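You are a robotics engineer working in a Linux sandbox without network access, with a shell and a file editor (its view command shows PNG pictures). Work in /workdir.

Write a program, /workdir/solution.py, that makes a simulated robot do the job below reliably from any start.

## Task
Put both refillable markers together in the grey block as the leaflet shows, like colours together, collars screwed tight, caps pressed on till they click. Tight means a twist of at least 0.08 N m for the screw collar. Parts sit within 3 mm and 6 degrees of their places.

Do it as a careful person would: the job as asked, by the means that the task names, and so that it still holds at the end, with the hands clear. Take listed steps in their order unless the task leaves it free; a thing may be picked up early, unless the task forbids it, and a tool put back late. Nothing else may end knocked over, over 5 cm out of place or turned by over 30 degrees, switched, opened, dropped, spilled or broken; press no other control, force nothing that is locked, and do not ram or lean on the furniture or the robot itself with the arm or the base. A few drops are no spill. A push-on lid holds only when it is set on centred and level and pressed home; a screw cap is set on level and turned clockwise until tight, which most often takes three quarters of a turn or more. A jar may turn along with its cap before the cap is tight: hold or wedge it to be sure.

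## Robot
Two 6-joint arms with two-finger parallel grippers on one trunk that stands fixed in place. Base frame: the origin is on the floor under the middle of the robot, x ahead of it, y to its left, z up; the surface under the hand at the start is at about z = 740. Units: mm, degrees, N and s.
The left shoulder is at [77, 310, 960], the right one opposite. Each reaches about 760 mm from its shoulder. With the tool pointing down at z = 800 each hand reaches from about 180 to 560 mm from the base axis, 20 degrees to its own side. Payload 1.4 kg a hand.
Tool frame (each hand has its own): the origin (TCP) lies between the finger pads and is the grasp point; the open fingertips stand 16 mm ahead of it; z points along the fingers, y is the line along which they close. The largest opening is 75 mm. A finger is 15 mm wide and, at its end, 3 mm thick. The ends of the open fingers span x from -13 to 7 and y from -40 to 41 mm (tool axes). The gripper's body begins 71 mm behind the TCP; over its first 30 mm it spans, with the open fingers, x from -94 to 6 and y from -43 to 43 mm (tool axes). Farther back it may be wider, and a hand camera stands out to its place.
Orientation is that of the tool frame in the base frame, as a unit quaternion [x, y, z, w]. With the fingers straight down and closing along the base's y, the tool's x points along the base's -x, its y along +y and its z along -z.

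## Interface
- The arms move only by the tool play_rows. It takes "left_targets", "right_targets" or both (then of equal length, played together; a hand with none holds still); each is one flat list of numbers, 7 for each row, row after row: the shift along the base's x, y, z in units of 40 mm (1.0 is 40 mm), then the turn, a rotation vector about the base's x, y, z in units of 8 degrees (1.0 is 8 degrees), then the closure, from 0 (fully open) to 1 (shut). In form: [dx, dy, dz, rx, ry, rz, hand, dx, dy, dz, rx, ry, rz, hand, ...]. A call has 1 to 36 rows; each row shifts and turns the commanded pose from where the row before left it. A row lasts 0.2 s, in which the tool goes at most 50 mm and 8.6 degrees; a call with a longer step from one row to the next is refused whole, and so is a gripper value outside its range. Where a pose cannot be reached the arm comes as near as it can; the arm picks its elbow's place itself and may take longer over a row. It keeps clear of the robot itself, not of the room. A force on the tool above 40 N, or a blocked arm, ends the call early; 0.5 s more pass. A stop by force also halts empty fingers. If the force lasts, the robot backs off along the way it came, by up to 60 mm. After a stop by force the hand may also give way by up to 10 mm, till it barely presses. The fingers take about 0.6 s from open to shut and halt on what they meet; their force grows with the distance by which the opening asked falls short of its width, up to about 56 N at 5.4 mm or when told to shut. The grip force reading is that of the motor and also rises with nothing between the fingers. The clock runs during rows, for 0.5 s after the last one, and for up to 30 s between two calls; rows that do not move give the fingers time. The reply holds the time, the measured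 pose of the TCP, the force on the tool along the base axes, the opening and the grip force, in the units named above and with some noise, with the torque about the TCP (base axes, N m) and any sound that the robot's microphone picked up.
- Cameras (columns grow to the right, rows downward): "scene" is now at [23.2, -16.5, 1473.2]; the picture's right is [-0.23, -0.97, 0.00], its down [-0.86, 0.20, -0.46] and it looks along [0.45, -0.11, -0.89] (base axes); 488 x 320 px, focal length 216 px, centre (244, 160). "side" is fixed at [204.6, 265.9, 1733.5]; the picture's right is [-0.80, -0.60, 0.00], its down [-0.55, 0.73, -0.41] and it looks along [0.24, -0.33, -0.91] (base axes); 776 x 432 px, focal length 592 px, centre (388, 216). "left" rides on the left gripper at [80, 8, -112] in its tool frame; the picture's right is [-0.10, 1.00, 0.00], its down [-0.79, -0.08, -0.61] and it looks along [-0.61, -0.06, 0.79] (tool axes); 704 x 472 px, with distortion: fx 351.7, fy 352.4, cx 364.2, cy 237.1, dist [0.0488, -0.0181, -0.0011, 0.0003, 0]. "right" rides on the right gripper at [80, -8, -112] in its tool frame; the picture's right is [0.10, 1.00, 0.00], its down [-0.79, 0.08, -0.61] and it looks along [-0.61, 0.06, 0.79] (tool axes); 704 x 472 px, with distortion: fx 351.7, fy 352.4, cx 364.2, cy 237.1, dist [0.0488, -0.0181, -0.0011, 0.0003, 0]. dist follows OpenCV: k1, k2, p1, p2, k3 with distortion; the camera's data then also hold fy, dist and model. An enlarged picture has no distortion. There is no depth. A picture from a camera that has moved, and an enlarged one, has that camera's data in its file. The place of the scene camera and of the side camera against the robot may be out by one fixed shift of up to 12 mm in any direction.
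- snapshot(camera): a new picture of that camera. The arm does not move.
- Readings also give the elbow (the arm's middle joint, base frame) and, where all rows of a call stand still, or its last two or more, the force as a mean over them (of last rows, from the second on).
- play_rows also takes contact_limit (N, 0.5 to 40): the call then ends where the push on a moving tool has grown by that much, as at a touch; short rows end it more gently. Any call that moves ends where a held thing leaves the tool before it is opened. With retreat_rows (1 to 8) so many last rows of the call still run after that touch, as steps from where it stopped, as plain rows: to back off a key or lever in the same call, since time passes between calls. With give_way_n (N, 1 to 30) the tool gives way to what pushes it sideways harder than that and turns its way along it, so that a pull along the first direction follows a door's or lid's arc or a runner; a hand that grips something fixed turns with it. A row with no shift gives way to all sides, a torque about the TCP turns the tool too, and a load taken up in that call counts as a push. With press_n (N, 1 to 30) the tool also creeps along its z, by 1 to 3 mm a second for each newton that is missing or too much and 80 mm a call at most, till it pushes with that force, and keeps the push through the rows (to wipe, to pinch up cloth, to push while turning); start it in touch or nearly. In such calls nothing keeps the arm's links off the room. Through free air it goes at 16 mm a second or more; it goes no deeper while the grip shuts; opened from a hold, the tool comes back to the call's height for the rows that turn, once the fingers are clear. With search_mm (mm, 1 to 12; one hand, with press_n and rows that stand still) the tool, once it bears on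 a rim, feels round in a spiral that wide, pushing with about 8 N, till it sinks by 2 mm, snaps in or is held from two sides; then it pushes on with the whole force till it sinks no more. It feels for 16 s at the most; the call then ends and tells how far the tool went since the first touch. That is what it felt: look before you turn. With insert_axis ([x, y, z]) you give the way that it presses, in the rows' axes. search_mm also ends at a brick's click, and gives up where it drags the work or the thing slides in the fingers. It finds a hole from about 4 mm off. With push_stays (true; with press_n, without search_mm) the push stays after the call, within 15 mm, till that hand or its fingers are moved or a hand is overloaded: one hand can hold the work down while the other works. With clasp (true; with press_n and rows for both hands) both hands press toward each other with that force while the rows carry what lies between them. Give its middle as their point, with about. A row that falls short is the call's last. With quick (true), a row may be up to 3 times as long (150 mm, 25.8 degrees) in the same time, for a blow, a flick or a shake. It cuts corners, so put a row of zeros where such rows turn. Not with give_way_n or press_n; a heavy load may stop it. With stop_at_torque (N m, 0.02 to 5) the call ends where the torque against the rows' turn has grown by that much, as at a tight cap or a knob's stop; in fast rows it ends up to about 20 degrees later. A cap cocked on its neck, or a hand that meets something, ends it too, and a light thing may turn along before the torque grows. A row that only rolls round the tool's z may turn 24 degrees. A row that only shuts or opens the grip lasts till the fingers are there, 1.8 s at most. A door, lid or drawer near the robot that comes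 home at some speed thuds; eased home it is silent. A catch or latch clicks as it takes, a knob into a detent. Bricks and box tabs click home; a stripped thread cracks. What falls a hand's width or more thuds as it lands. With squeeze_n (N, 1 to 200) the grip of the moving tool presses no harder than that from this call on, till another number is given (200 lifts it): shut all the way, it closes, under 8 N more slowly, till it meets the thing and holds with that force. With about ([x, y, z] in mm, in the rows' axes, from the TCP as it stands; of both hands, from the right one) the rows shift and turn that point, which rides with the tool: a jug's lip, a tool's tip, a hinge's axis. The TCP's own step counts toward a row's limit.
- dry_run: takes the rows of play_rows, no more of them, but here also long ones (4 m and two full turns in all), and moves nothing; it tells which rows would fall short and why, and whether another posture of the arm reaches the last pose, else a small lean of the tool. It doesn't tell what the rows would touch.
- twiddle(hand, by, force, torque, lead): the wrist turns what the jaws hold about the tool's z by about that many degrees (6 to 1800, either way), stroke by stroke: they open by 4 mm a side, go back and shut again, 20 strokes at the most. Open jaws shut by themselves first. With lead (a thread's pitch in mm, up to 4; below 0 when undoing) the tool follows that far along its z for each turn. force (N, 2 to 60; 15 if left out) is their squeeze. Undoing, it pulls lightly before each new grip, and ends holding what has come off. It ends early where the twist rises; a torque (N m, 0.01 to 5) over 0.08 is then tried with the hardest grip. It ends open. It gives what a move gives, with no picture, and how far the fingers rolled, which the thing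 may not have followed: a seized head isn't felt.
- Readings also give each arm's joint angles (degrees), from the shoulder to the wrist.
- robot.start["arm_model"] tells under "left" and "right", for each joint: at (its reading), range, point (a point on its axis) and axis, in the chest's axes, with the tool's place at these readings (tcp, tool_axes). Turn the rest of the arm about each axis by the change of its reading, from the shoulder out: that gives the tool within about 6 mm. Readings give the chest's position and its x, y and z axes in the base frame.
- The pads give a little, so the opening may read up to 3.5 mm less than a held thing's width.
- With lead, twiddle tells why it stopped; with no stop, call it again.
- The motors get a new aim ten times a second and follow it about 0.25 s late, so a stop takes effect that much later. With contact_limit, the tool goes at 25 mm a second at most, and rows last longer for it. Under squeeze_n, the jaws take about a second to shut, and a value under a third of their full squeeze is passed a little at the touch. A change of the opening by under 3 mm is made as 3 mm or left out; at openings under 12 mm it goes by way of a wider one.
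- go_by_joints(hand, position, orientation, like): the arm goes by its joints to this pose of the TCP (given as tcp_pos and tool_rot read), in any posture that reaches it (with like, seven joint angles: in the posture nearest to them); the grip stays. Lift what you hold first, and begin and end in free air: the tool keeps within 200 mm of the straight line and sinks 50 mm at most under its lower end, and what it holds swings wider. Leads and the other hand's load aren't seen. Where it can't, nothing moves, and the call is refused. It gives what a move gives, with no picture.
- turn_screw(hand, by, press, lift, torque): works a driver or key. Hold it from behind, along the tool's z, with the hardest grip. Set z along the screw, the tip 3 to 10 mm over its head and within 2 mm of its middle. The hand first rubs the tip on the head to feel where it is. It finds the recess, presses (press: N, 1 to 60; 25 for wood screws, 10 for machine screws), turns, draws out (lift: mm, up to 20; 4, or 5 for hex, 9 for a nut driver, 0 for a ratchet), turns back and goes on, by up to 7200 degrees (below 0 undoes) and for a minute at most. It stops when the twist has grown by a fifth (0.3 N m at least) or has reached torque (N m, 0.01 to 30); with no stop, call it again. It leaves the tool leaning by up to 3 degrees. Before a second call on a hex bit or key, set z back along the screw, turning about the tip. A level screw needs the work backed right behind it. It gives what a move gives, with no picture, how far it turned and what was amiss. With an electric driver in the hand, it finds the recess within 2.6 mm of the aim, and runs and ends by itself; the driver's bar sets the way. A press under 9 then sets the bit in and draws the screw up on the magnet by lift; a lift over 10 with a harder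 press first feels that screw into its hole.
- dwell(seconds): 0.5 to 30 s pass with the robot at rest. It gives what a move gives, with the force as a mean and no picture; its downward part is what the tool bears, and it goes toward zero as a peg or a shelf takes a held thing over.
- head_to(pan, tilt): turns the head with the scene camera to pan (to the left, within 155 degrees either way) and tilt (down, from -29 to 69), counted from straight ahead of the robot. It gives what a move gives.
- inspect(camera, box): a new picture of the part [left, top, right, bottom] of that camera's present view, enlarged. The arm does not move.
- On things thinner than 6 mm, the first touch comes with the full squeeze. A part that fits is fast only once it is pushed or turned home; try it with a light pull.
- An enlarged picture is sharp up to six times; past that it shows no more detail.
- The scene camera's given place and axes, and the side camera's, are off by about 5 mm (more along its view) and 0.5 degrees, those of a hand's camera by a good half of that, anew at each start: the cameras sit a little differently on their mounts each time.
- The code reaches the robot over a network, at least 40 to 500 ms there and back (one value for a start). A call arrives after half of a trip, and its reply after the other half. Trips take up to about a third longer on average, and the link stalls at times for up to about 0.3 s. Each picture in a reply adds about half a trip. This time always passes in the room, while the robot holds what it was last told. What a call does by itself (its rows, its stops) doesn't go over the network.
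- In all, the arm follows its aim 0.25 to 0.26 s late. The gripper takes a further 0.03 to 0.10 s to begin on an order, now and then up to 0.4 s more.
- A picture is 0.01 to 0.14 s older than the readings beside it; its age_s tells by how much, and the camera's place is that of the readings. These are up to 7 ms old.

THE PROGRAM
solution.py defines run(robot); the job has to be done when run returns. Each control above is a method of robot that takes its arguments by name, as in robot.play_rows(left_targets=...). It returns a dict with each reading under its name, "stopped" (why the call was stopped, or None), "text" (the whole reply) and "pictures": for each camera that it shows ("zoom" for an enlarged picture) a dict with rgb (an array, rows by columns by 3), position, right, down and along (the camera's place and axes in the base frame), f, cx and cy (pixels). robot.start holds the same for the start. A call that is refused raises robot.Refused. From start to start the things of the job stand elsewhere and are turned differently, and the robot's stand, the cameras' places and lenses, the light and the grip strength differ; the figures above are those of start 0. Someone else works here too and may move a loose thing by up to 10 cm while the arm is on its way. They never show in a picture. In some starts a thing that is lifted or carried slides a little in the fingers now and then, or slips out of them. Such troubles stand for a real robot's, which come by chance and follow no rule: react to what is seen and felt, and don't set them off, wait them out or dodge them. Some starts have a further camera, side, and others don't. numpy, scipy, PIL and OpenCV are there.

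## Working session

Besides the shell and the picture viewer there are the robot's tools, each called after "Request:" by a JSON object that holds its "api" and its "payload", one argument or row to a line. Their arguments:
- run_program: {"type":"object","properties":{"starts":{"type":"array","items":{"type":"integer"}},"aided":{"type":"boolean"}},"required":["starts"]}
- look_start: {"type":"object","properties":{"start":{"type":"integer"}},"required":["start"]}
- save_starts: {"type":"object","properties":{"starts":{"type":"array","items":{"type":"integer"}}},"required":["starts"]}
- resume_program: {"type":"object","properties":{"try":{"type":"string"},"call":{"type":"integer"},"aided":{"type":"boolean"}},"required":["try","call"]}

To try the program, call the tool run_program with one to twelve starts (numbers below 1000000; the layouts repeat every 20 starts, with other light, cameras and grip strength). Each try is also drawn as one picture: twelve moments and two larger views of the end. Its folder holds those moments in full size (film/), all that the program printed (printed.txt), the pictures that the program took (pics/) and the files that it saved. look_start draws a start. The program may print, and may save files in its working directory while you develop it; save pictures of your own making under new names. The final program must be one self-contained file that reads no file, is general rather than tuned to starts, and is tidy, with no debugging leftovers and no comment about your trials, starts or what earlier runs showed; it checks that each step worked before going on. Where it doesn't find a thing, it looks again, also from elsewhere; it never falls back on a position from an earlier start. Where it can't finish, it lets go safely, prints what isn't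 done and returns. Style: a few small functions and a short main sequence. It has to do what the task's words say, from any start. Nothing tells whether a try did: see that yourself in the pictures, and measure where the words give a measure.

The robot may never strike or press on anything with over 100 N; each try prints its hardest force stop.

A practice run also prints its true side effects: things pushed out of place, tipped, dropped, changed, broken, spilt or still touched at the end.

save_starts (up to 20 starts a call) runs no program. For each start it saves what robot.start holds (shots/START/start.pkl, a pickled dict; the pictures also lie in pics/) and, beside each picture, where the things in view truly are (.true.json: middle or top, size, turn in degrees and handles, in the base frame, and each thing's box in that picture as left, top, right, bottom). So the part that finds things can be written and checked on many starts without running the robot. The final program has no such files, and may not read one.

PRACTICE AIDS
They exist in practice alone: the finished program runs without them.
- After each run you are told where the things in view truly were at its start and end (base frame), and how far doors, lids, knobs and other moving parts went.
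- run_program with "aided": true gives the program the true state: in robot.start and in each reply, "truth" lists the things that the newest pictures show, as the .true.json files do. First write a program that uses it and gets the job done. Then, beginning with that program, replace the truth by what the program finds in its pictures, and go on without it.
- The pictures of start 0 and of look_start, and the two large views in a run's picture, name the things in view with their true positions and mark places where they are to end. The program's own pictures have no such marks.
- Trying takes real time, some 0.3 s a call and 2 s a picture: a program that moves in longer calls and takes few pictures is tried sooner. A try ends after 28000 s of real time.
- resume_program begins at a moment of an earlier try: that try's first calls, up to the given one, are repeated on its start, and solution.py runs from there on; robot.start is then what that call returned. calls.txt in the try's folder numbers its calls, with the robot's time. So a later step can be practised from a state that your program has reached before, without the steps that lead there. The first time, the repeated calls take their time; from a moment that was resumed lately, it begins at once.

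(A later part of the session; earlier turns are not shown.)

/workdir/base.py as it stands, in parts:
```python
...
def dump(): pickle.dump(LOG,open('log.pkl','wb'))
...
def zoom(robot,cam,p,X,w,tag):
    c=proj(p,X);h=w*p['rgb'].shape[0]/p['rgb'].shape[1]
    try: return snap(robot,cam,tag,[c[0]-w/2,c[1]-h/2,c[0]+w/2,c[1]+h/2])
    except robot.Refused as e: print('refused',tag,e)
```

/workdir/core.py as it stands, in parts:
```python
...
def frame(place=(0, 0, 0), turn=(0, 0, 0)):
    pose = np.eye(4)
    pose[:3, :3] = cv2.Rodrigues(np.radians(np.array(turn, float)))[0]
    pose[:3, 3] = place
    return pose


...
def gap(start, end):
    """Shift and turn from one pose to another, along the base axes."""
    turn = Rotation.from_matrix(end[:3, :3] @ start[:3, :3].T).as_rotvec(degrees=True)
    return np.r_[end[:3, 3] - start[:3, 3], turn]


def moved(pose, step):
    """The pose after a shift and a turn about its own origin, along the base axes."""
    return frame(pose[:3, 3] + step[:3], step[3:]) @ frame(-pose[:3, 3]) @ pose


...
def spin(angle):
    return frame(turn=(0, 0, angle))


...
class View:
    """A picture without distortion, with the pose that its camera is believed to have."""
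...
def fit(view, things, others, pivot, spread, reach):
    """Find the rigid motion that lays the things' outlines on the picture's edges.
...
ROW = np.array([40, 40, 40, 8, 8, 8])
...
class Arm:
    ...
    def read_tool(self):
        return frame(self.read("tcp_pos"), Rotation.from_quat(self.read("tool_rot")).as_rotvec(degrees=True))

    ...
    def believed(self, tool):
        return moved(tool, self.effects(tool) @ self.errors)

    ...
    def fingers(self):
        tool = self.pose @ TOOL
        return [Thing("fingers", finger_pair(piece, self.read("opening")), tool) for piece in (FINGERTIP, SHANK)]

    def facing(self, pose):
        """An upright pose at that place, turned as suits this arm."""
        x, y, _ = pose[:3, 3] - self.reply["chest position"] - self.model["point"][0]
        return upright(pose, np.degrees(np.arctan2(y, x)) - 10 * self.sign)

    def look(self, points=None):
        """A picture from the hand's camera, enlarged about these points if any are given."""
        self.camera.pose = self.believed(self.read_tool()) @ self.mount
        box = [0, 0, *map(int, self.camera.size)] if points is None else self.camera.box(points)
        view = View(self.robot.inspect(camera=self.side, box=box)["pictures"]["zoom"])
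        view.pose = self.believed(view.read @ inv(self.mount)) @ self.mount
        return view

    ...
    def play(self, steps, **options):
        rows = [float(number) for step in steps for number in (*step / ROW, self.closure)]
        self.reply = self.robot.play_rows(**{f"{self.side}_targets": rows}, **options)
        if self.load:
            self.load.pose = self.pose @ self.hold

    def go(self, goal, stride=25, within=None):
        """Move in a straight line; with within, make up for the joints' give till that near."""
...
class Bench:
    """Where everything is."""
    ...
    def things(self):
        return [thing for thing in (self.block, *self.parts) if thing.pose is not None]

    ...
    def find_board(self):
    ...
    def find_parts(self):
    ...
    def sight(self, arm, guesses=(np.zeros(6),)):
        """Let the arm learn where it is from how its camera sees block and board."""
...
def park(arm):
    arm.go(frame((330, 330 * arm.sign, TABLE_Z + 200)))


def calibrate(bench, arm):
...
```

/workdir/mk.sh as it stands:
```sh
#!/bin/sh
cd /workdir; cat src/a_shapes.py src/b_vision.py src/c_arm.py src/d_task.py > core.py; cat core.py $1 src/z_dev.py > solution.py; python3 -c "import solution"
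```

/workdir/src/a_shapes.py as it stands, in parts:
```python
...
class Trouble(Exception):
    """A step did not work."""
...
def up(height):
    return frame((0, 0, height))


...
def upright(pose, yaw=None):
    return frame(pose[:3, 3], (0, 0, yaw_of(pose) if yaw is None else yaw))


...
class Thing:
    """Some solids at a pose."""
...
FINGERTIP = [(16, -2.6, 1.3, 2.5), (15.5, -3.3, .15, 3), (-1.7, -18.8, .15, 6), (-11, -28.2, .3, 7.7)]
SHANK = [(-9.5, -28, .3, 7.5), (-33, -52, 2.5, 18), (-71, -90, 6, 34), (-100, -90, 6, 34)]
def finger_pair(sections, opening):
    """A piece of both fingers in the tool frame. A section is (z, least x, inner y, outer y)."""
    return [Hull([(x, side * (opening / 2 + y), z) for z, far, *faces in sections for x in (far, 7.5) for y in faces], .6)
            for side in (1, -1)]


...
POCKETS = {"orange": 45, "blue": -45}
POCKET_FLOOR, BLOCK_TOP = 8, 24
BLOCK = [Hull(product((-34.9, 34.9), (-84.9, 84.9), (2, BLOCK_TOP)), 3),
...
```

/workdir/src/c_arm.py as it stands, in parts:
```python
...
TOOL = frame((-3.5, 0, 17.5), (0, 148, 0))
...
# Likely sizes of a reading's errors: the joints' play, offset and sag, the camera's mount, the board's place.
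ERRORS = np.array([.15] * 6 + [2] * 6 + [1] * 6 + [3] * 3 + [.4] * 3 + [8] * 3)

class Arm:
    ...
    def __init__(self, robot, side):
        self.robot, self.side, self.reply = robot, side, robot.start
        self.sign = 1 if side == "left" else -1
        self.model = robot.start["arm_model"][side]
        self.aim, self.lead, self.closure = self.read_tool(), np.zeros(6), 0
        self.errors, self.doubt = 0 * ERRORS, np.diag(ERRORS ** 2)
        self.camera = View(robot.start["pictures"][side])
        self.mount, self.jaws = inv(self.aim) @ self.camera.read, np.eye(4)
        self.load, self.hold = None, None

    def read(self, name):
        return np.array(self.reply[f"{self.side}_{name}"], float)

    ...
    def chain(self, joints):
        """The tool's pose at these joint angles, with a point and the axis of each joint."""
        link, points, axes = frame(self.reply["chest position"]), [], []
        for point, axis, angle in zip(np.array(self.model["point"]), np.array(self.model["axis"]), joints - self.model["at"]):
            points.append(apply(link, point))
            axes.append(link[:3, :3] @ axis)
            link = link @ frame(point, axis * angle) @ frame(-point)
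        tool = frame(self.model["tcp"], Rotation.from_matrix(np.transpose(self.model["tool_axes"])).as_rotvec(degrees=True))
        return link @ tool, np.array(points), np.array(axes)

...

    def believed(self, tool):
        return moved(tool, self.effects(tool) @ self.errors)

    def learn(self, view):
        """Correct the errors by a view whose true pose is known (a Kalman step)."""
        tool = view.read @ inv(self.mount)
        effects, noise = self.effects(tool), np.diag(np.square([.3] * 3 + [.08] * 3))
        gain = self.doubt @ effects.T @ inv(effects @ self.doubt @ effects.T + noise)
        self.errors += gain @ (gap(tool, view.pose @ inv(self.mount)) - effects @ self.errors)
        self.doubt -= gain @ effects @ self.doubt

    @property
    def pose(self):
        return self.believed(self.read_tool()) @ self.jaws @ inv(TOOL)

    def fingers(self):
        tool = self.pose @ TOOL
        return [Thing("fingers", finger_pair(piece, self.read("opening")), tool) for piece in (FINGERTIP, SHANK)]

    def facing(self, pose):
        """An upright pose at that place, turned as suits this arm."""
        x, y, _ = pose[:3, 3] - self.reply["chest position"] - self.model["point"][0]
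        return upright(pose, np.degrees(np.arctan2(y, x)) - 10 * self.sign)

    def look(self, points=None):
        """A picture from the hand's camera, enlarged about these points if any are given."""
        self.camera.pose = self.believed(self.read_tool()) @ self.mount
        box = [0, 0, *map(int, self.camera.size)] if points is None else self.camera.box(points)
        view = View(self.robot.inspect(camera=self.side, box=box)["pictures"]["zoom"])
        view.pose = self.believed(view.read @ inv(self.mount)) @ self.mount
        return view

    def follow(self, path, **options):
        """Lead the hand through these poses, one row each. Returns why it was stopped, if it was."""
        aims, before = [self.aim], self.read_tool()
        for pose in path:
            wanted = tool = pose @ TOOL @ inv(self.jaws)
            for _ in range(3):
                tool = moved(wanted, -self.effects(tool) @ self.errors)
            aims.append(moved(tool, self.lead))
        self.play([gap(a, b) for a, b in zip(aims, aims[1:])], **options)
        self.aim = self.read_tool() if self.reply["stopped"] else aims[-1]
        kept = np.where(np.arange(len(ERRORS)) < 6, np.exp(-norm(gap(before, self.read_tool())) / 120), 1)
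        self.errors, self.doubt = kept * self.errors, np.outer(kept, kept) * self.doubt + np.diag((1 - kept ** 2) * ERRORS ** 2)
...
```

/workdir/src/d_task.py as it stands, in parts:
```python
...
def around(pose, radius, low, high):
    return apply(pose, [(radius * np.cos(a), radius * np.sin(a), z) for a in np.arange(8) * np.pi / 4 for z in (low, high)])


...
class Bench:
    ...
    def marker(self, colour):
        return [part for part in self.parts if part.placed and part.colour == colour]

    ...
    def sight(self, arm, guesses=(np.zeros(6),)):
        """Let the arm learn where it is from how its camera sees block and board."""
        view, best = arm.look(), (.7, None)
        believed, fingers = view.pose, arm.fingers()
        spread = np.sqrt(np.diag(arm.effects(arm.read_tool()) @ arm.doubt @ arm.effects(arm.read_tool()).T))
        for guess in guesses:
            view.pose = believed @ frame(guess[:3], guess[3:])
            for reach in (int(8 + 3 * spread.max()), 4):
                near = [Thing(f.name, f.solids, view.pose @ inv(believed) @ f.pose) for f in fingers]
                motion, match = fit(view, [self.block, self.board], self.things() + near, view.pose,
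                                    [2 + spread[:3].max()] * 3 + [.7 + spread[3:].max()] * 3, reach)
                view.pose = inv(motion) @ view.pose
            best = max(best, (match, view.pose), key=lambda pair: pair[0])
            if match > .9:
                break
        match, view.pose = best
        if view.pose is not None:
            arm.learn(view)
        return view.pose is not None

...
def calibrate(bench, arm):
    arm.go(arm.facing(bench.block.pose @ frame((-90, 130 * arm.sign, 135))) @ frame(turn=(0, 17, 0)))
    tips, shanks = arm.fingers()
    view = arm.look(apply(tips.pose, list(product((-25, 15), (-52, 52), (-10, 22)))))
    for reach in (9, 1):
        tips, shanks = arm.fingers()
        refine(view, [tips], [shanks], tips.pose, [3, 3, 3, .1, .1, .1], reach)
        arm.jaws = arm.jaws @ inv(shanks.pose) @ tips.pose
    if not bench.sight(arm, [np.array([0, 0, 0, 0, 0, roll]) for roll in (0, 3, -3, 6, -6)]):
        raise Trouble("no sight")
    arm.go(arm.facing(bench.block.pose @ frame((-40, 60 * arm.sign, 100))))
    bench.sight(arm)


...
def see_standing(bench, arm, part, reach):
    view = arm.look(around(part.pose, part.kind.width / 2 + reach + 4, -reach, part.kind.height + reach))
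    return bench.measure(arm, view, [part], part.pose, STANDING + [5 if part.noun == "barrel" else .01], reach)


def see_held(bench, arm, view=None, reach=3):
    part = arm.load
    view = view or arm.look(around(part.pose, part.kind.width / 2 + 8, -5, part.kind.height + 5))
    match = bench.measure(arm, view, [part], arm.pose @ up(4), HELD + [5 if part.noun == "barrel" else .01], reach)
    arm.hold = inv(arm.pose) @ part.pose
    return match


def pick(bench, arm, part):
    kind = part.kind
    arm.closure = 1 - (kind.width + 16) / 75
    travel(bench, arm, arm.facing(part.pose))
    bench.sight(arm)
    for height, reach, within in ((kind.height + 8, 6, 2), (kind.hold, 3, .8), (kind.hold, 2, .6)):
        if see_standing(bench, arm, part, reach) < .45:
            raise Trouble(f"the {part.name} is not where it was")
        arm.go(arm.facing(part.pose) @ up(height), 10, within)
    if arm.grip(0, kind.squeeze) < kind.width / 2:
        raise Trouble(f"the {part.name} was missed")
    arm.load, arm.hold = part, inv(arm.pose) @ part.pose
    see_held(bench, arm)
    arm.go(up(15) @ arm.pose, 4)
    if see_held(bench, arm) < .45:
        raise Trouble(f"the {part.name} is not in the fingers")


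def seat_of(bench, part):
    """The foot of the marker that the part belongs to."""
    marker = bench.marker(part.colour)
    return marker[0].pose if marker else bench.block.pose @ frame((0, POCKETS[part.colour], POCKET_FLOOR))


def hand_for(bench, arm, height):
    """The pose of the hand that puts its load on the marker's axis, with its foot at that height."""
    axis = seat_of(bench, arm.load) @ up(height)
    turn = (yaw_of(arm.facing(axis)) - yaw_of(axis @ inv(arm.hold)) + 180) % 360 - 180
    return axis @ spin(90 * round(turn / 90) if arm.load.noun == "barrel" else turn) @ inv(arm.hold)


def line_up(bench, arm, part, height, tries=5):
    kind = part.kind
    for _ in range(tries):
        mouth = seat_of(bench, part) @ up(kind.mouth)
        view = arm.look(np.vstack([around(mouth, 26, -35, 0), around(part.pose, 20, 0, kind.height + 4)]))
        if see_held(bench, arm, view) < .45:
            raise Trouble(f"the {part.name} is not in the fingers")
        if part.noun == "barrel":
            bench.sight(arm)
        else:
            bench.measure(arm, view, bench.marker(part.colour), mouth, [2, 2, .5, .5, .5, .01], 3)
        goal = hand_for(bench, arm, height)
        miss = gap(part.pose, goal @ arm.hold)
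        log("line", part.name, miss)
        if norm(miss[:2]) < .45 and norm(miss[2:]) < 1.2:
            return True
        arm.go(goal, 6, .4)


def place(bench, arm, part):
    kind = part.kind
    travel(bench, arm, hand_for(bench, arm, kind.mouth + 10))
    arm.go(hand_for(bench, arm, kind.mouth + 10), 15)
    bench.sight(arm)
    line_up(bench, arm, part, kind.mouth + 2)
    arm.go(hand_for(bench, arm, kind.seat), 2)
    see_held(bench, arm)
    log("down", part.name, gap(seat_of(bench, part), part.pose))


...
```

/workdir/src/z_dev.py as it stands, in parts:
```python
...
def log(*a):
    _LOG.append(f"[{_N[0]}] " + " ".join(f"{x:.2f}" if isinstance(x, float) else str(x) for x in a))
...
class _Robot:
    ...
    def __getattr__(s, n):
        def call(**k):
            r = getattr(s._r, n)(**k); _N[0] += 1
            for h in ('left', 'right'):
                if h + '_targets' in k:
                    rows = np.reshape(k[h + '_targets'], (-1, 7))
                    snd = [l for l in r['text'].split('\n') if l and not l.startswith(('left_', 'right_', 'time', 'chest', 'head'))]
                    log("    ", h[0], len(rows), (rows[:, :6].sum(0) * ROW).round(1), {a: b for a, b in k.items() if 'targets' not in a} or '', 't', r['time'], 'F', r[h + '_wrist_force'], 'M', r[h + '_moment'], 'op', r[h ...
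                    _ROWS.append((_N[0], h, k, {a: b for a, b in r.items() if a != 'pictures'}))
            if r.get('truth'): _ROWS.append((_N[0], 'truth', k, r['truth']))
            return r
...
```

View /workdir/pics/m.png

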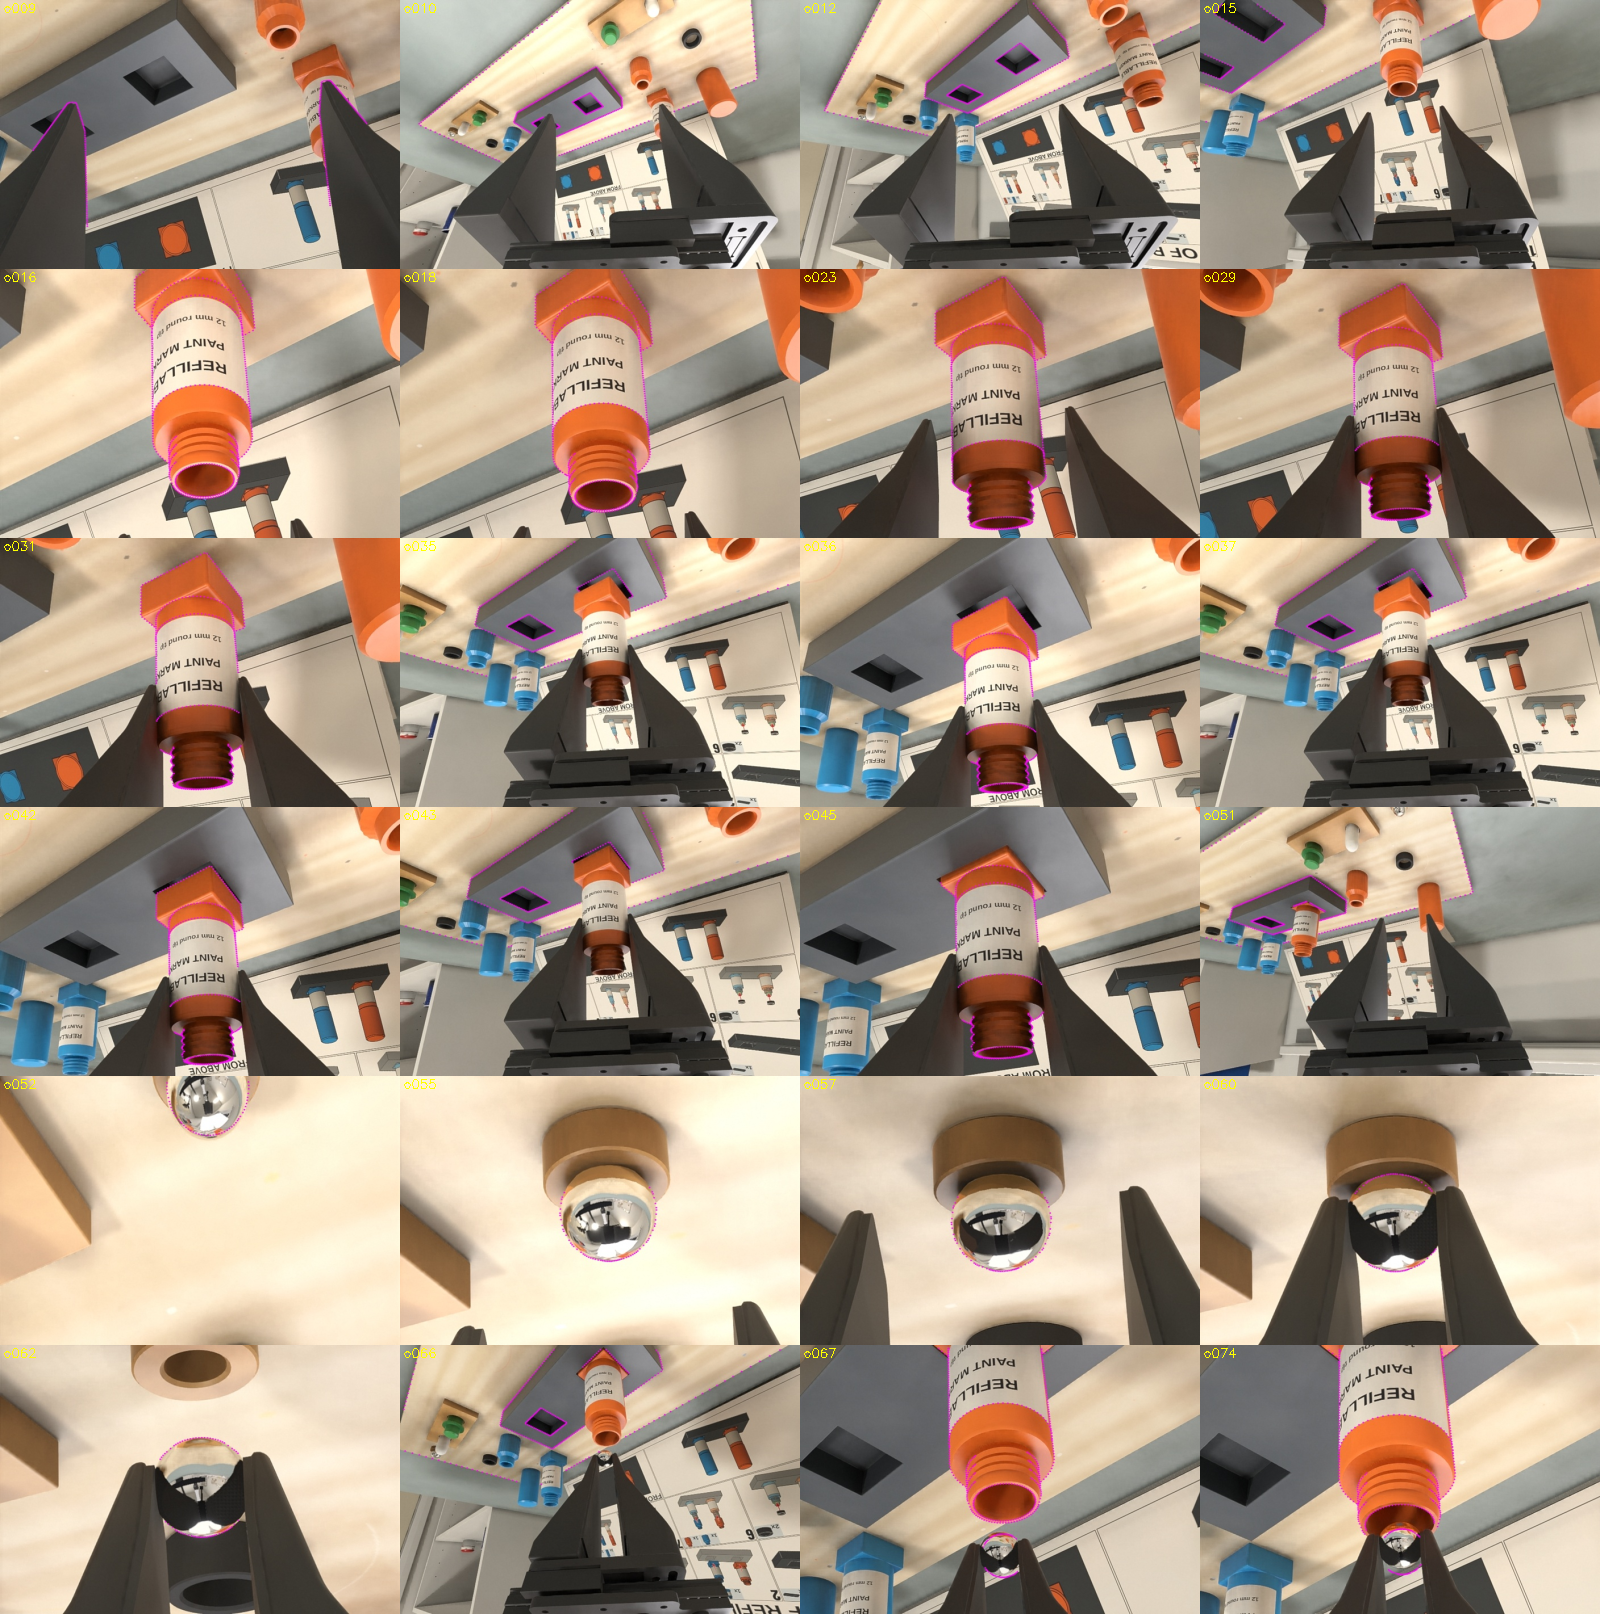

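```bash
cd /workdir && cat > t12.py <<'E'
from core import *
import pickle,json,glob,sys
np.set_printoptions(suppress=True,precision=2,linewidth=200,floatmode='fixed',sign=' ')
d=sys.argv[1];a,b=map(int,sys.argv[2:4]);h='left'
R={n:(k,r) for n,hh,k,r in pickle.load(open(d+'/rows.pkl','rb')) if hh==h}
def cam(f):
    p=json.load(open(f));P=frame(p['position']);P[:3,:3]=Rotation.from_matrix(np.array([p[x] for x in ('right','down','along')]).T).as_matrix();return P
st=pickle.load(open('shots/%s/start.pkl'%d.split('start')[1],'rb'))
rd=lambda r:frame(r[h+'_tcp_pos'],Rotation.from_quat(r[h+'_tool_rot']).as_rotvec(degrees=True))
aim=rd(st);mount=inv(aim)@cam(d+f'/pics/000_{h}.json');pics=sorted(glob.glob(d+'/pics/*zoom.json'))
Z=spin(28)[:3,:3]
for n in range(1,b):
    if n in R:
        k,r=R[n]
        for row in np.reshape(k[h+'_targets'],(-1,7)): aim=moved(aim,row[:6]*ROW)
        T=rd(r);tag='mv'
    else:
        f=[p for p in pics if p.endswith('%03d_zoom.json'%n)]
        if not f: continue
        T=cam(f[0])@inv(mount);tag='pic'
    g=gap(aim,T)
    if n>=a: print(n,tag,Z@aim[:3,3] if tag=='mv' else ' '*21,Z@g[:3],Z@g[3:])
E
python3 t12.py runs/006_start3 28 46; python3 t12.py runs/006_start3 65 96; python3 -c "
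import pickle;print([r for r in pickle.load(open('/workdir/runs/006_start3/rows.pkl','rb')) if r[1]=='left'][-1][3]['text'])"
```

```text
28 mv [ 472.38  404.24  811.50] [ 0.63  0.16 -0.70] [ 0.03  0.00 -0.02]
30 mv [ 471.94  403.58  825.31] [-0.39  0.16 -0.71] [-0.04  0.26 -0.02]
32 mv [ 470.71  402.96  909.25] [ 0.15 -0.26  0.25] [-0.04  0.26 -0.02]
33 mv [ 451.66  292.28  909.56] [-0.59  0.67 -2.66] [-0.23  0.56 -0.27]
34 mv [ 451.38  292.33  843.29] [-0.87 -0.24 -0.09] [ 0.01  0.26  0.01]
37 pic                       [ 19.72 111.89 -18.90] [ 0.26  0.27 -0.17]
38 mv [ 451.20  293.61  836.32] [-0.63 -0.58 -0.72] [ 0.14  0.31  0.05]
39 mv [ 452.69  294.74  837.28] [-0.68 -0.38 -1.28] [-0.09  0.40  0.08]
40 mv [ 452.97  294.83  837.89] [-0.61 -0.28 -1.99] [ 0.13  0.40  0.16]
41 mv [ 452.95  294.70  838.60] [-0.76 -0.24 -1.80] [ 0.27  0.44  0.23]
42 pic                       [-2.79 -2.74  4.44] [-0.21  1.96 -0.26]
43 pic                       [-2.80 -2.74  4.43] [-0.22  1.96 -0.26]
44 mv [ 453.34  294.18  820.73] [-0.69 -0.16  0.67] [ 0.20  0.45 -0.11]
65 mv [ 453.57  294.27  873.96] [ 0.10 -0.27  0.14] [ 0.12  0.06  0.09]
68 mv [ 455.47  295.18  863.18] [ 0.38 -0.36  0.22] [ 0.11 -0.27 -0.00]
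69 mv [ 455.25  295.15  863.24] [ 0.87 -0.42 -0.04] [ 0.07 -0.17 -0.03]
70 mv [ 454.89  295.28  863.52] [ 1.23 -0.54 -0.32] [ 0.04 -0.14 -0.06]
71 mv [ 454.53  295.40  863.80] [ 0.19 -0.17 -1.90] [-0.04  0.11 -0.01]
72 mv [ 455.34  295.13  865.11] [-0.20 -0.46 -1.21] [ 0.07 -0.02 -0.07]
73 mv [ 455.73  295.26  864.80] [-0.42 -0.50 -0.90] [ 0.03 -0.10 -0.13]
74 pic                       [-151.83  129.29  -81.06] [-0.14 -5.28 17.81]
75 mv [ 452.46  295.56  865.88] [-0.11 -0.12 -0.98] [ 0.31  0.32  0.19]
76 mv [ 452.54  295.23  865.67] [-0.41 -0.24 -1.77] [ 0.34  0.20  0.33]
77 mv [ 452.71  295.31  866.22] [ 0.66  0.11 -0.92] [ 0.08 -0.04 -0.02]
78 mv [ 451.89  295.10  865.61] [ 0.28  0.03 -0.61] [-0.24  0.01  0.10]
79 mv [ 452.05  295.15  865.24] [ 1.03 -0.44  0.46] [-0.09  0.05  0.26]
80 mv [ 451.49  295.43  864.36] [ 0.20 -0.67 -0.96] [-0.02  0.21  0.29]
82 mv [ 454.07  296.36  861.58] [-0.76 -0.17  0.62] [ 0.33  0.28 -0.01]
83 mv [ 455.46  296.15  861.29] [-0.27  0.13  0.41] [ 0.21  0.31 -0.20]
84 mv [ 455.31  295.93  861.36] [ 0.56 -0.08  0.84] [ 0.15  0.02 -0.05]
85 mv [ 454.52  296.04  861.01] [ 0.18 -0.13 -0.91] [ 0.04  0.04  0.15]
86 mv [ 454.71  296.10  862.33] [ 0.11  0.21 -2.23] [-0.07  0.01  0.33]
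87 mv [ 454.81  295.85  863.67] [ 0.24  0.47 -1.47] [-0.08 -0.03  0.16]
88 pic                       [ 0.19 -1.19  0.10] [ 0.60  3.39  0.43]
89 mv [ 454.17  298.96  864.69] [ 0.92 -0.36 -1.39] [ 0.05 -0.17 -0.06]
90 mv [ 453.54  299.32  864.27] [ 1.05 -0.41 -1.77] [ 0.04 -0.08 -0.10]
91 mv [ 453.34  299.45  864.51] [ 0.02  0.05 -1.51] [ 0.01 -0.02 -0.04]
92 mv [ 454.13  299.11  864.34] [ 0.76  0.07 -0.14] [ 0.00 -0.11 -0.05]
93 mv [ 453.66  298.99  863.20] [ 0.10  0.38 -0.40] [-0.03 -0.02 -0.01]
94 mv [ 454.12  298.73  863.19] [-0.12 -0.02 -0.89] [-0.02  0.01 -0.13]
time: 104.7
left_tcp_pos: [541.1, 50.6, 862.3]
left_tool_rot: [0.351, 0.901, -0.07, 0.244]
left_wrist_force: [-2.0, 1.8, -0.8]
left_moment: [-0.02, 0.03, 0.01]
left_opening: 10.6
left_grasp_force: 21.7
left_joint angles: [27.0, 47.4, 0.0, 66.8, 36.9, 85.0, -14.2]
left_elbow: [251.1, 202.9, 1139.0]
right_tcp_pos: [326.1, -329.1, 958.3]
right_tool_rot: [-0.002, 0.962, 0.003, 0.273]
right_wrist_force: [1.8, 0.8, 0.2]
right_moment: [0.01, 0.02, 0.01]
right_opening: 75.0
right_grasp_force: 0.1
right_joint angles: [-8.0, -20.3, 0.0, 129.0, 39.9, 85.4, -6.9]
right_elbow: [-11.1, -290.0, 1208.1]
left joints allow a turn about the tool's z of: [100.0, -130.0]
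chest position: [-0.2, 0.0, 960.1]
chest axes: [[1.0, 0.0, 0.0], [0.0, 1.0, 0.0], [0.0, 0.0, 1.0]]
head pan, tilt: [0.0, 55.0]
```

```bash
cd /workdir && cat > src/x1.py <<'E'

def run(robot):
    global DRAW
    DRAW = False
    bench = Bench(robot)
    for arm in bench.arms:
        park(arm)
    bench.find_board()
    bench.find_parts()
    arm = bench.arms[0]
    calibrate(bench, arm)
    home = arm.facing(bench.block.pose @ frame((0, 45, 105)))
    arm.go(home); bench.sight(arm)
    base = arm.aim; rng = np.random.default_rng(1); out = []
    Z = spin(-28)[:3, :3]
    pats = dict(small=[(0,0,0)], slowsmall='s', up1=[(0,0,8),(0,0,8),(0,0,0)], up4=[(0,0,8),(0,0,8),(0,0,6),(0,0,4),(0,0,2),(0,0,0)],
      diag=[(0,6,8),(0,6,8),(0,3,4),(0,0,0)], diag4=[(0,6,8),(0,6,8),(0,4.5,6),(0,3,4),(0,1.5,2),(0,0,0)],
      wig=[(3,3,3),(-2.4,-2.4,-2.4),(1.8,1.8,1.8),(-1.3,-1.3,-1.3),(.9,.9,.9),(-.5,-.5,-.5),(0,0,0)])
    for name, pat in pats.items():
        for i in range(9):
            t = moved(base, np.r_[rng.normal(0, .7, 3), 0, 0, 0])
            aims = [arm.aim] + ([moved(arm.aim, gap(arm.aim, t) * k / 4) for k in (1, 2, 3, 4)] if pat == 's' else [moved(t, np.r_[Z @ p, 0, 0, 0]) for p in pat])
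            arm.play([gap(a, b) for a, b in zip(aims, aims[1:])]); arm.aim = t
            v = arm.look()
            for reach in (8, 3):
                M, q = fit(v, [bench.block, bench.board], bench.things() + arm.fingers(), v.pose, [3, 3, 3, 1, 1, 1], reach); v.pose = inv(M) @ v.pose
            r1 = arm.read_tool(); r2 = v.read @ inv(arm.mount)
            if i < 3: arm.reply = robot.dwell(seconds=2)
            out.append((name, gap(t, r1), gap(r1, r2), gap(r2, arm.read_tool()), gap(arm.believed(r2), v.pose @ inv(arm.mount)), gap(arm.believed(t), v.pose @ inv(arm.mount))))
    import pickle; pickle.dump(out, open('out.pkl', 'wb'))
E
sed -i "s/l.startswith(('left_', 'right_',/l.startswith(('left', 'right',/" src/z_dev.py; ./mk.sh src/x1.py
cat > t13.py <<'E'
from core import *
import pickle,sys
np.set_printoptions(suppress=True,precision=2,linewidth=200,floatmode='fixed',sign=' ')
Z=spin(28)[:3,:3]
for d in sys.argv[1:]:
  O=pickle.load(open(d+'/out.pkl','rb'))
  for n in dict.fromkeys(o[0] for o in O):
    A=np.array([o[1:] for o in O if o[0]==n])[:,:,:3]@Z.T
    print('%9s'%n,'track',A[:,0].mean(0),A[:,0].std(0),'pic',np.sqrt((A[:,1]**2).mean(0)),'dwell',abs(A[:3,2]).max(0),'hidden',A[:,3].mean(0),A[:,3].std(0),'total',A[:,4].std(0))
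E
```

```text
(no output)
```

Request:
{"api": "run_program", "payload": {
  "starts": [3,8]
}}

```text
start 3: the program ran to its end; ended at 216 s after 161 calls; force stops 0; side effects: none; picture: runs/007_start3/film.png
truly, at the start (base frame, mm): marker barrel middle [610.0, 135.0, 792.0], turned -90.0 degrees; mixing ball middle [470.0, 230.0, 760.0], turned -90.0 degrees; paint valve middle [470.0, 130.0, 765.0], turned -90.0 degrees; foam ring middle [535.0, 205.0, 755.0], turned -90.0 degrees; felt nib middle [470.0, 180.0, 767.0], turned -90.0 degrees; marker barrel middle [610.0, -135.0, 792.0], turned -90.0 degrees; mixing ball middle [470.0, -230.0, 760.0], turned -90.0 degrees; paint valve middle [470.0, -130.0, 765.0], turned -90.0 degrees; foam ring middle [535.0, -205.0, 755.0], turned -90.0 degrees; felt nib middle [470.0, -180.0, 767.0], turned -90.0 degrees; screw collar middle [537.0, 135.0, 771.0], turned -90.0 degrees; marker cap middle [610.0, 210.0, 782.0], turned -90.0 degrees; screw collar middle [537.0, -135.0, 771.0], turned -90.0 degrees; marker cap middle [610.0, -210.0, 782.0], turned -90.0 degrees
truly, at the end (base frame, mm): marker barrel middle [610.0, 135.0, 792.0], turned -90.0 degrees; mixing ball middle [470.0, 230.0, 760.0], turned -90.0 degrees; paint valve middle [470.0, 130.0, 765.0], turned -90.0 degrees; foam ring middle [535.0, 205.0, 755.0], turned -90.0 degrees; felt nib middle [470.0, 180.0, 767.0], turned -90.0 degrees; marker barrel middle [610.0, -135.0, 792.0], turned -90.0 degrees; mixing ball middle [470.0, -230.0, 760.0], turned -90.0 degrees; paint valve middle [470.0, -130.0, 765.0], turned -90.0 degrees; foam ring middle [535.0, -205.0, 755.0], turned -90.0 degrees; felt nib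 middle [470.0, -180.0, 767.0], turned -90.0 degrees; screw collar middle [537.0, 135.0, 771.0], turned -90.0 degrees; marker cap middle [610.0, 210.0, 782.0], turned -90.0 degrees; screw collar middle [537.0, -135.0, 771.0], turned -90.0 degrees; marker cap middle [610.0, -210.0, 782.0], turned -90.0 degrees; filling block middle [540.0, 0.0, 762.0], turned -90.0 degrees; marker ware board middle [540.0, 0.0, 749.0], turned -90.0 degrees

start 8: the program ran to its end; ended at 171 s after 161 calls; force stops 0; side effects: none; picture: runs/007_start8/film.png
truly, at the start (base frame, mm): marker barrel middle [610.0, 135.0, 792.0], turned -90.0 degrees; mixing ball middle [470.0, 230.0, 760.0], turned -90.0 degrees; paint valve middle [470.0, 130.0, 765.0], turned -90.0 degrees; foam ring middle [535.0, 205.0, 755.0], turned -90.0 degrees; felt nib middle [470.0, 180.0, 767.0], turned -90.0 degrees; marker barrel middle [610.0, -135.0, 792.0], turned -90.0 degrees; paint valve middle [470.0, -130.0, 765.0], turned -90.0 degrees; foam ring middle [535.0, -205.0, 755.0], turned -90.0 degrees; felt nib middle [470.0, -180.0, 767.0], turned -90.0 degrees; screw collar middle [537.0, 135.0, 771.0], turned -90.0 degrees; marker cap middle [610.0, 210.0, 782.0], turned -90.0 degrees; screw collar middle [537.0, -135.0, 771.0], turned -90.0 degrees; marker cap middle [610.0, -210.0, 782.0], turned -90.0 degrees
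truly, at the end (base frame, mm): marker barrel middle [610.0, 135.0, 792.0], turned -90.0 degrees; mixing ball middle [470.0, 230.0, 760.0], turned -90.0 degrees; paint valve middle [470.0, 130.0, 765.0], turned -90.0 degrees; foam ring middle [535.0, 205.0, 755.0], turned -90.0 degrees; felt nib middle [470.0, 180.0, 767.0], turned -90.0 degrees; marker barrel middle [610.0, -135.0, 792.0], turned -90.0 degrees; mixing ball middle [470.0, -230.0, 760.0], turned -90.0 degrees; paint valve middle [470.0, -130.0, 765.0], turned -90.0 degrees; foam ring middle [535.0, -205.0, 755.0], turned -90.0 degrees; felt nib middle [470.0, -180.0, 767.0], turned -90.0 degrees; screw collar middle [537.0, 135.0, 771.0], turned -90.0 degrees; marker cap middle [610.0, 210.0, 782.0], turned -90.0 degrees; screw collar middle [537.0, -135.0, 771.0], turned -90.0 degrees; marker cap middle [610.0, -210.0, 782.0], turned -90.0 degrees; filling block middle [540.0, 0.0, 762.0], turned -90.0 degrees; marker ware board middle [540.0, 0.0, 749.0], turned -90.0 degrees
```

```bash
cd /workdir && python3 t13.py runs/007_*
```

```text
    small track [ 0.38 -0.20 -0.44] [ 0.35  0.45  0.53] pic [ 0.35  0.23  0.11] dwell [ 0.43  0.03  0.11] hidden [-0.05  0.30 -0.28] [ 0.11  0.72  0.18] total [ 0.30  0.91  0.72]
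slowsmall track [ 0.06  0.18 -0.66] [ 0.52  0.45  0.74] pic [ 0.26  0.14  0.14] dwell [ 0.42  0.29  0.19] hidden [-0.06  0.38 -0.54] [ 0.05  0.40  0.17] total [ 0.46  0.67  0.87]
      up1 track [ 0.24  0.59  1.17] [ 0.24  0.22  0.26] pic [ 0.38  0.19  0.19] dwell [ 0.38  0.18  0.28] hidden [ 0.04  0.37  0.02] [ 0.09  0.39  0.13] total [ 0.22  0.51  0.33]
      up4 track [ 0.07  0.73  1.29] [ 0.30  0.30  0.28] pic [ 0.39  0.15  0.18] dwell [ 0.57  0.25  0.23] hidden [ 0.11  0.87 -0.06] [ 0.13  0.56  0.13] total [ 0.34  0.52  0.33]
     diag track [ 0.19  1.35  0.79] [ 0.38  0.34  0.49] pic [ 0.37  0.27  0.26] dwell [ 0.33  0.14  0.25] hidden [ 0.06  2.26 -0.16] [ 0.09  0.06  0.14] total [ 0.36  0.32  0.53]
    diag4 track [-0.30  1.72  0.92] [ 0.47  0.24  0.45] pic [ 0.22  0.13  0.16] dwell [ 0.39  0.15  0.31] hidden [-0.07  2.20 -0.12] [ 0.11  0.06  0.21] total [ 0.45  0.26  0.58]
      wig track [ 0.26  1.90  0.03] [ 0.34  0.25  0.40] pic [ 0.35  0.16  0.14] dwell [ 0.46  0.19  0.06] hidden [-0.06  1.34 -0.39] [ 0.12  0.31  0.17] total [ 0.33  0.30  0.54]
    small track [ 0.03 -0.10  0.15] [ 0.59  0.37  0.67] pic [ 0.22  0.14  0.20] dwell [ 0.34  0.04  0.27] hidden [-0.12 -0.20 -0.53] [ 0.14  0.54  0.24] total [ 0.57  0.75  0.81]
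slowsmall track [-0.22 -0.03  0.02] [ 0.57  0.27  0.68] pic [ 0.17  0.21  0.11] dwell [ 0.31  0.27  0.13] hidden [-0.06 -0.29 -0.55] [ 0.11  0.63  0.28] total [ 0.61  0.66  0.82]
      up1 track [-0.08  0.42  1.51] [ 0.37  0.34  0.24] pic [ 0.16  0.12  0.25] dwell [ 0.18  0.24  0.21] hidden [-0.09 -0.81 -0.05] [ 0.18  0.48  0.24] total [ 0.33  0.46  0.31]
      up4 track [-0.24  0.48  1.09] [ 0.19  0.31  0.21] pic [ 0.18  0.20  0.17] dwell [ 0.30  0.34  0.25] hidden [-0.04 -0.91 -0.17] [ 0.13  0.29  0.20] total [ 0.20  0.50  0.26]
     diag track [-0.03  1.39  1.19] [ 0.36  0.51  0.53] pic [ 0.21  0.19  0.32] dwell [ 0.35  0.15  0.35] hidden [-0.01  1.07 -0.14] [ 0.17  0.18  0.27] total [ 0.37  0.46  0.45]
    diag4 track [-0.29  1.94  1.17] [ 0.30  0.34  0.27] pic [ 0.14  0.23  0.31] dwell [ 0.20  0.13  0.46] hidden [-0.12  0.90 -0.04] [ 0.10  0.25  0.25] total [ 0.28  0.35  0.27]
      wig track [-0.18  1.94  0.07] [ 0.23  0.16  0.32] pic [ 0.15  0.14  0.14] dwell [ 0.35  0.25  0.19] hidden [-0.13  0.14 -0.48] [ 0.05  0.46  0.06] total [ 0.23  0.41  0.35]
```

```bash
cd /workdir && python3 - <<'E'
s=open('src/c_arm.py').read()
a=s.index("    def learn(self")
s=s[:a]+'''    def learn(self, view):
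        """Correct the errors by a view whose true pose is known: a Kalman step, with the play new each time."""
        self.errors[:6], self.doubt[:6], self.doubt[:, :6] = 0, 0, np.diag(ERRORS ** 2)[:, :6]
        effects, noise = self.effects(self.tool), np.diag(np.square([.3] * 3 + [.08] * 3))
        gain = self.doubt @ effects.T @ inv(effects @ self.doubt @ effects.T + noise)
        self.errors += gain @ (gap(self.tool, view.pose @ inv(self.mount)) - effects @ self.errors)
        self.doubt -= gain @ effects @ self.doubt
        self.note(self.tool)

    def note(self, tool):
        """Take in a new reading of the tool's pose."""
        self.tool, believed = tool, moved(tool, self.effects(tool) @ self.errors)
        self.pose, self.camera.pose = believed @ self.jaws @ inv(TOOL), believed @ self.mount
        if self.load:
            self.load.pose = self.pose @ self.hold

    def fingers(self):
        return [Thing("fingers", finger_pair(piece, self.read("opening")), self.pose @ TOOL) for piece in (FINGERTIP, SHANK)]

    def facing(self, pose):
        """An upright pose at that place, turned as suits this arm."""
        x, y, _ = pose[:3, 3] - self.chest - self.model["point"][0]
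        return upright(pose, np.degrees(np.arctan2(y, x)) - 10 * self.sign)

    def look(self, points=None):
        """A picture from the hand's camera, enlarged about these points if any are given."""
        box = [0, 0, *map(int, self.camera.size)] if points is None else self.camera.box(points)
        view = View(self.robot.inspect(camera=self.side, box=box)["pictures"]["zoom"])
        self.note(view.read @ inv(self.mount))
        view.pose = self.camera.pose
        return view

    def play(self, steps, **options):
        rows = [float(number) for step in steps for number in (*step / ROW, self.closure)]
        self.reply = self.robot.play_rows(**{f"{self.side}_targets": rows}, **options)
        self.note(self.read_tool())

    def follow(self, path, **options):
        """Lead the hand through these poses, one row each. Returns why it was stopped, if it was."""
        aims = [self.aim]
        for pose in path:
            wanted = tool = pose @ TOOL @ inv(self.jaws)
            for _ in range(3):
                tool = moved(wanted, -self.effects(tool) @ self.errors)
            aims.append(moved(tool, self.lead))
        self.play([gap(a, b) for a, b in zip(aims, aims[1:])], **options)
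        self.aim = self.tool if self.reply["stopped"] else aims[-1]
        return self.reply["stopped"]

    def path(self, goal, stride):
        way = gap(self.pose, goal)
        count = min(30, 1 + int(max(norm(way[:3]) / stride, norm(way[3:]) / 6)))
        return [moved(self.pose, way * (row + 1) / count) for row in range(count)]

    def go(self, goal, stride=25, then=()):
        if self.follow([*self.path(goal, stride), *then]):
            raise Trouble(f"the {self.side} arm met something")

    def settle(self, goal, stride=12):
        """Arrive from above and always from one side, so that play and friction act the same each time."""
        first, *rest = [goal @ frame((0, self.sign * y, z)) for y, z in ((5, 5), (5, 5), (1.5, 3.5), (-1.5, 1.5), (0, 0))]
        self.go(first, stride, rest)
        self.lead = np.clip(self.lead + .6 * gap(self.pose, goal), -3, 3)

    def grip(self, opening, squeeze=20):
        self.closure = 1 - opening / 75
        self.play([np.zeros(6)] * 2, squeeze_n=squeeze)
        return self.read("opening")
'''
a=s.index("    def believed");b=s.index("    def learn")
s=s[:a]+s[b:]
s=s.replace("[.15] * 6 + [2]","[.15] + [.08] * 5 + [2]").replace('frame(self.reply["chest position"])','frame(self.chest)')
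s=s.replace('self.model = robot.start["arm_model"][side]','self.model, self.chest = robot.start["arm_model"][side], robot.start["chest position"]')
s=s.replace("        self.load, self.hold = None, None\n","        self.load, self.hold = None, None\n        self.note(self.aim)\n")
open('src/c_arm.py','w').write(s)
s=open('src/d_task.py').read()
s=s.replace("arm.effects(arm.read_tool())","arm.effects(arm.tool)")
s=s.replace('''    for height, reach, within in ((kind.height + 8, 6, 2), (kind.hold, 3, .8), (kind.hold, 2, .6)):
        if see_standing(bench, arm, part, reach) < .45:
            raise Trouble(f"the {part.name} is not where it was")
        arm.go(arm.facing(part.pose) @ up(height), 10, within)
''','''    arm.settle(arm.facing(part.pose) @ up(kind.height + 12), 20)
    for reach in (5, 2, 2, 2):
        if see_standing(bench, arm, part, reach) < .45:
            raise Trouble(f"the {part.name} is not where it was")
        goal = arm.facing(part.pose) @ up(kind.hold)
        miss = (inv(arm.pose) @ goal)[:3, 3]
        log("pick", part.name, miss)
        if all(abs(miss) < (1, .8, .6)):
            break
        arm.settle(goal)
''')
s=s.replace('''    see_held(bench, arm)
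    arm.go(up(15)''','''    arm.hold[1, 3] = 0
    see_held(bench, arm)
    arm.go(up(15)''')
s=s.replace('''    part = arm.load
    view = view or''','''    part = arm.load
    if part.noun == "ball":
        return 1
    view = view or''')
s=s.replace("    arm.hold = inv(arm.pose) @ part.pose\n    return match","    arm.hold = inv(arm.pose) @ part.pose\n    log('hold', gap(np.eye(4), arm.hold @ up(part.kind.hold)))\n    return match")
s=s.replace("< .45 and norm(miss[2:]) < 1.2","< .55 and norm(miss[2:]) < 1.5").replace("arm.go(goal, 6, .4)","arm.settle(goal)").replace("arm.go(hand_for(bench, arm, kind.mouth + 10), 15)","arm.settle(hand_for(bench, arm, kind.mouth + 7), 20)")
s=s.replace('''    arm.go(hand_for(bench, arm, kind.seat), 2)
''','''    cross_check(bench, arm)
    arm.go(hand_for(bench, arm, kind.seat), 2)
''')
s=s.replace('''    calibrate(bench, arm)
''','''    other = bench.arms[1]
    calibrate(bench, other)
    other.go(bench.block.pose @ frame((-50, -30, 125), (0, 0, 48)))
    bench.sight(other)
    calibrate(bench, arm)
''').replace("frame((-40, 60 * arm.sign, 100))","frame((-40, 90 * arm.sign, 100))")
s+='''

def cross_check(bench, arm):
    other, part = bench.arms[1], arm.load
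    mouth = seat_of(bench, part) @ up(part.kind.mouth)
    view = other.look(np.vstack([around(mouth, 26 if part.noun != "barrel" else 70, -35, 0), around(part.pose, 20, 0, part.kind.height + 4)]))
    others = bench.things() + arm.fingers() + other.fingers()
    m1, q1 = fit(view, bench.marker(part.colour) or [bench.block], others, mouth, [2, 2, 1, .5, .5, .01], 20)
    m2, q2 = fit(view, [part], others, part.pose, [2, 2, 2, .5, .5, .01], 20)
    tips, sh = arm.fingers()
    m3, q3 = fit(view, [tips], bench.things() + [sh], arm.pose, [2, .3, 2, .1, .1, .1], 20)
    log("cross", q1, q2, arm.pose[:3, :3].T @ gap(m2 @ part.pose, m1 @ mouth)[:3], "own", arm.pose[:3, :3].T @ gap(part.pose, mouth)[:3])
'''
open('src/d_task.py','w').write(s)
E
sed -i 's/POCKET_FLOOR, BLOCK_TOP = 8, 24/POCKET_FLOOR, BLOCK_TOP = 9, 24/' src/a_shapes.py; ./mk.sh
```

```text
(no output)
```

Request:
{"api": "run_program", "payload": {
  "starts": [3],
  "aided": true
}}

```text
start 3: the program ran to its end; ended at 94 s after 68 calls; force stops 0; side effects: pen ball0 is still touched; picture: runs/008_start3/film.png
truly, at the start (base frame, mm): marker barrel middle [610.0, 135.0, 792.0], turned -90.0 degrees; mixing ball middle [470.0, 230.0, 760.0], turned -90.0 degrees; paint valve middle [470.0, 130.0, 765.0], turned -90.0 degrees; foam ring middle [535.0, 205.0, 755.0], turned -90.0 degrees; felt nib middle [470.0, 180.0, 767.0], turned -90.0 degrees; marker barrel middle [610.0, -135.0, 792.0], turned -90.0 degrees; mixing ball middle [470.0, -230.0, 760.0], turned -90.0 degrees; paint valve middle [470.0, -130.0, 765.0], turned -90.0 degrees; foam ring middle [535.0, -205.0, 755.0], turned -90.0 degrees; felt nib middle [470.0, -180.0, 767.0], turned -90.0 degrees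; screw collar middle [537.0, 135.0, 771.0], turned -90.0 degrees; marker cap middle [610.0, 210.0, 782.0], turned -90.0 degrees; screw collar middle [537.0, -135.0, 771.0], turned -90.0 degrees; marker cap middle [610.0, -210.0, 782.0], turned -90.0 degrees
truly, at the end (base frame, mm): marker barrel middle [535.0, 11.0, 790.0], turned 2.0 degrees; mixing ball middle [470.0, 230.0, 760.0], turned -91.0 degrees; paint valve middle [470.0, 130.0, 765.0], turned -90.0 degrees; foam ring middle [535.0, 205.0, 755.0], turned -90.0 degrees; felt nib middle [470.0, 180.0, 767.0], turned -90.0 degrees; marker barrel middle [610.0, -135.0, 792.0], turned -90.0 degrees; mixing ball middle [470.0, -230.0, 760.0], turned -90.0 degrees; paint valve middle [470.0, -130.0, 765.0], turned -90.0 degrees; foam ring middle [535.0, -205.0, 755.0], turned -90.0 degrees; felt nib middle [470.0, -180.0, 767.0], turned -90.0 degrees; screw collar middle [537.0, 135.0, 771.0], turned -90.0 degrees; marker cap middle [610.0, 210.0, 782.0], turned -90.0 degrees; screw collar middle [537.0, -135.0, 771.0], turned -90.0 degrees; marker cap middle [610.0, -210.0, 782.0], turned -90.0 degrees; filling block middle [540.0, 0.0, 762.0], turned -90.0 degrees; marker ware board middle [540.0, 0.0, 749.0], turned -90.0 degrees
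Traceback (most recent call last):
  File "solution.py", line 754, in run
    try: _run(_Robot(robot))
         ~~~~^^^^^^^^^^^^^^^
  File "solution.py", line 699, in run
    pick(bench, arm, part)
    ~~~~^^^^^^^^^^^^^^^^^^
  File "solution.py", line 625, in pick
    raise Trouble(f"the {part.name} was missed")
<run_path>.Trouble: the orange ball was missed
```

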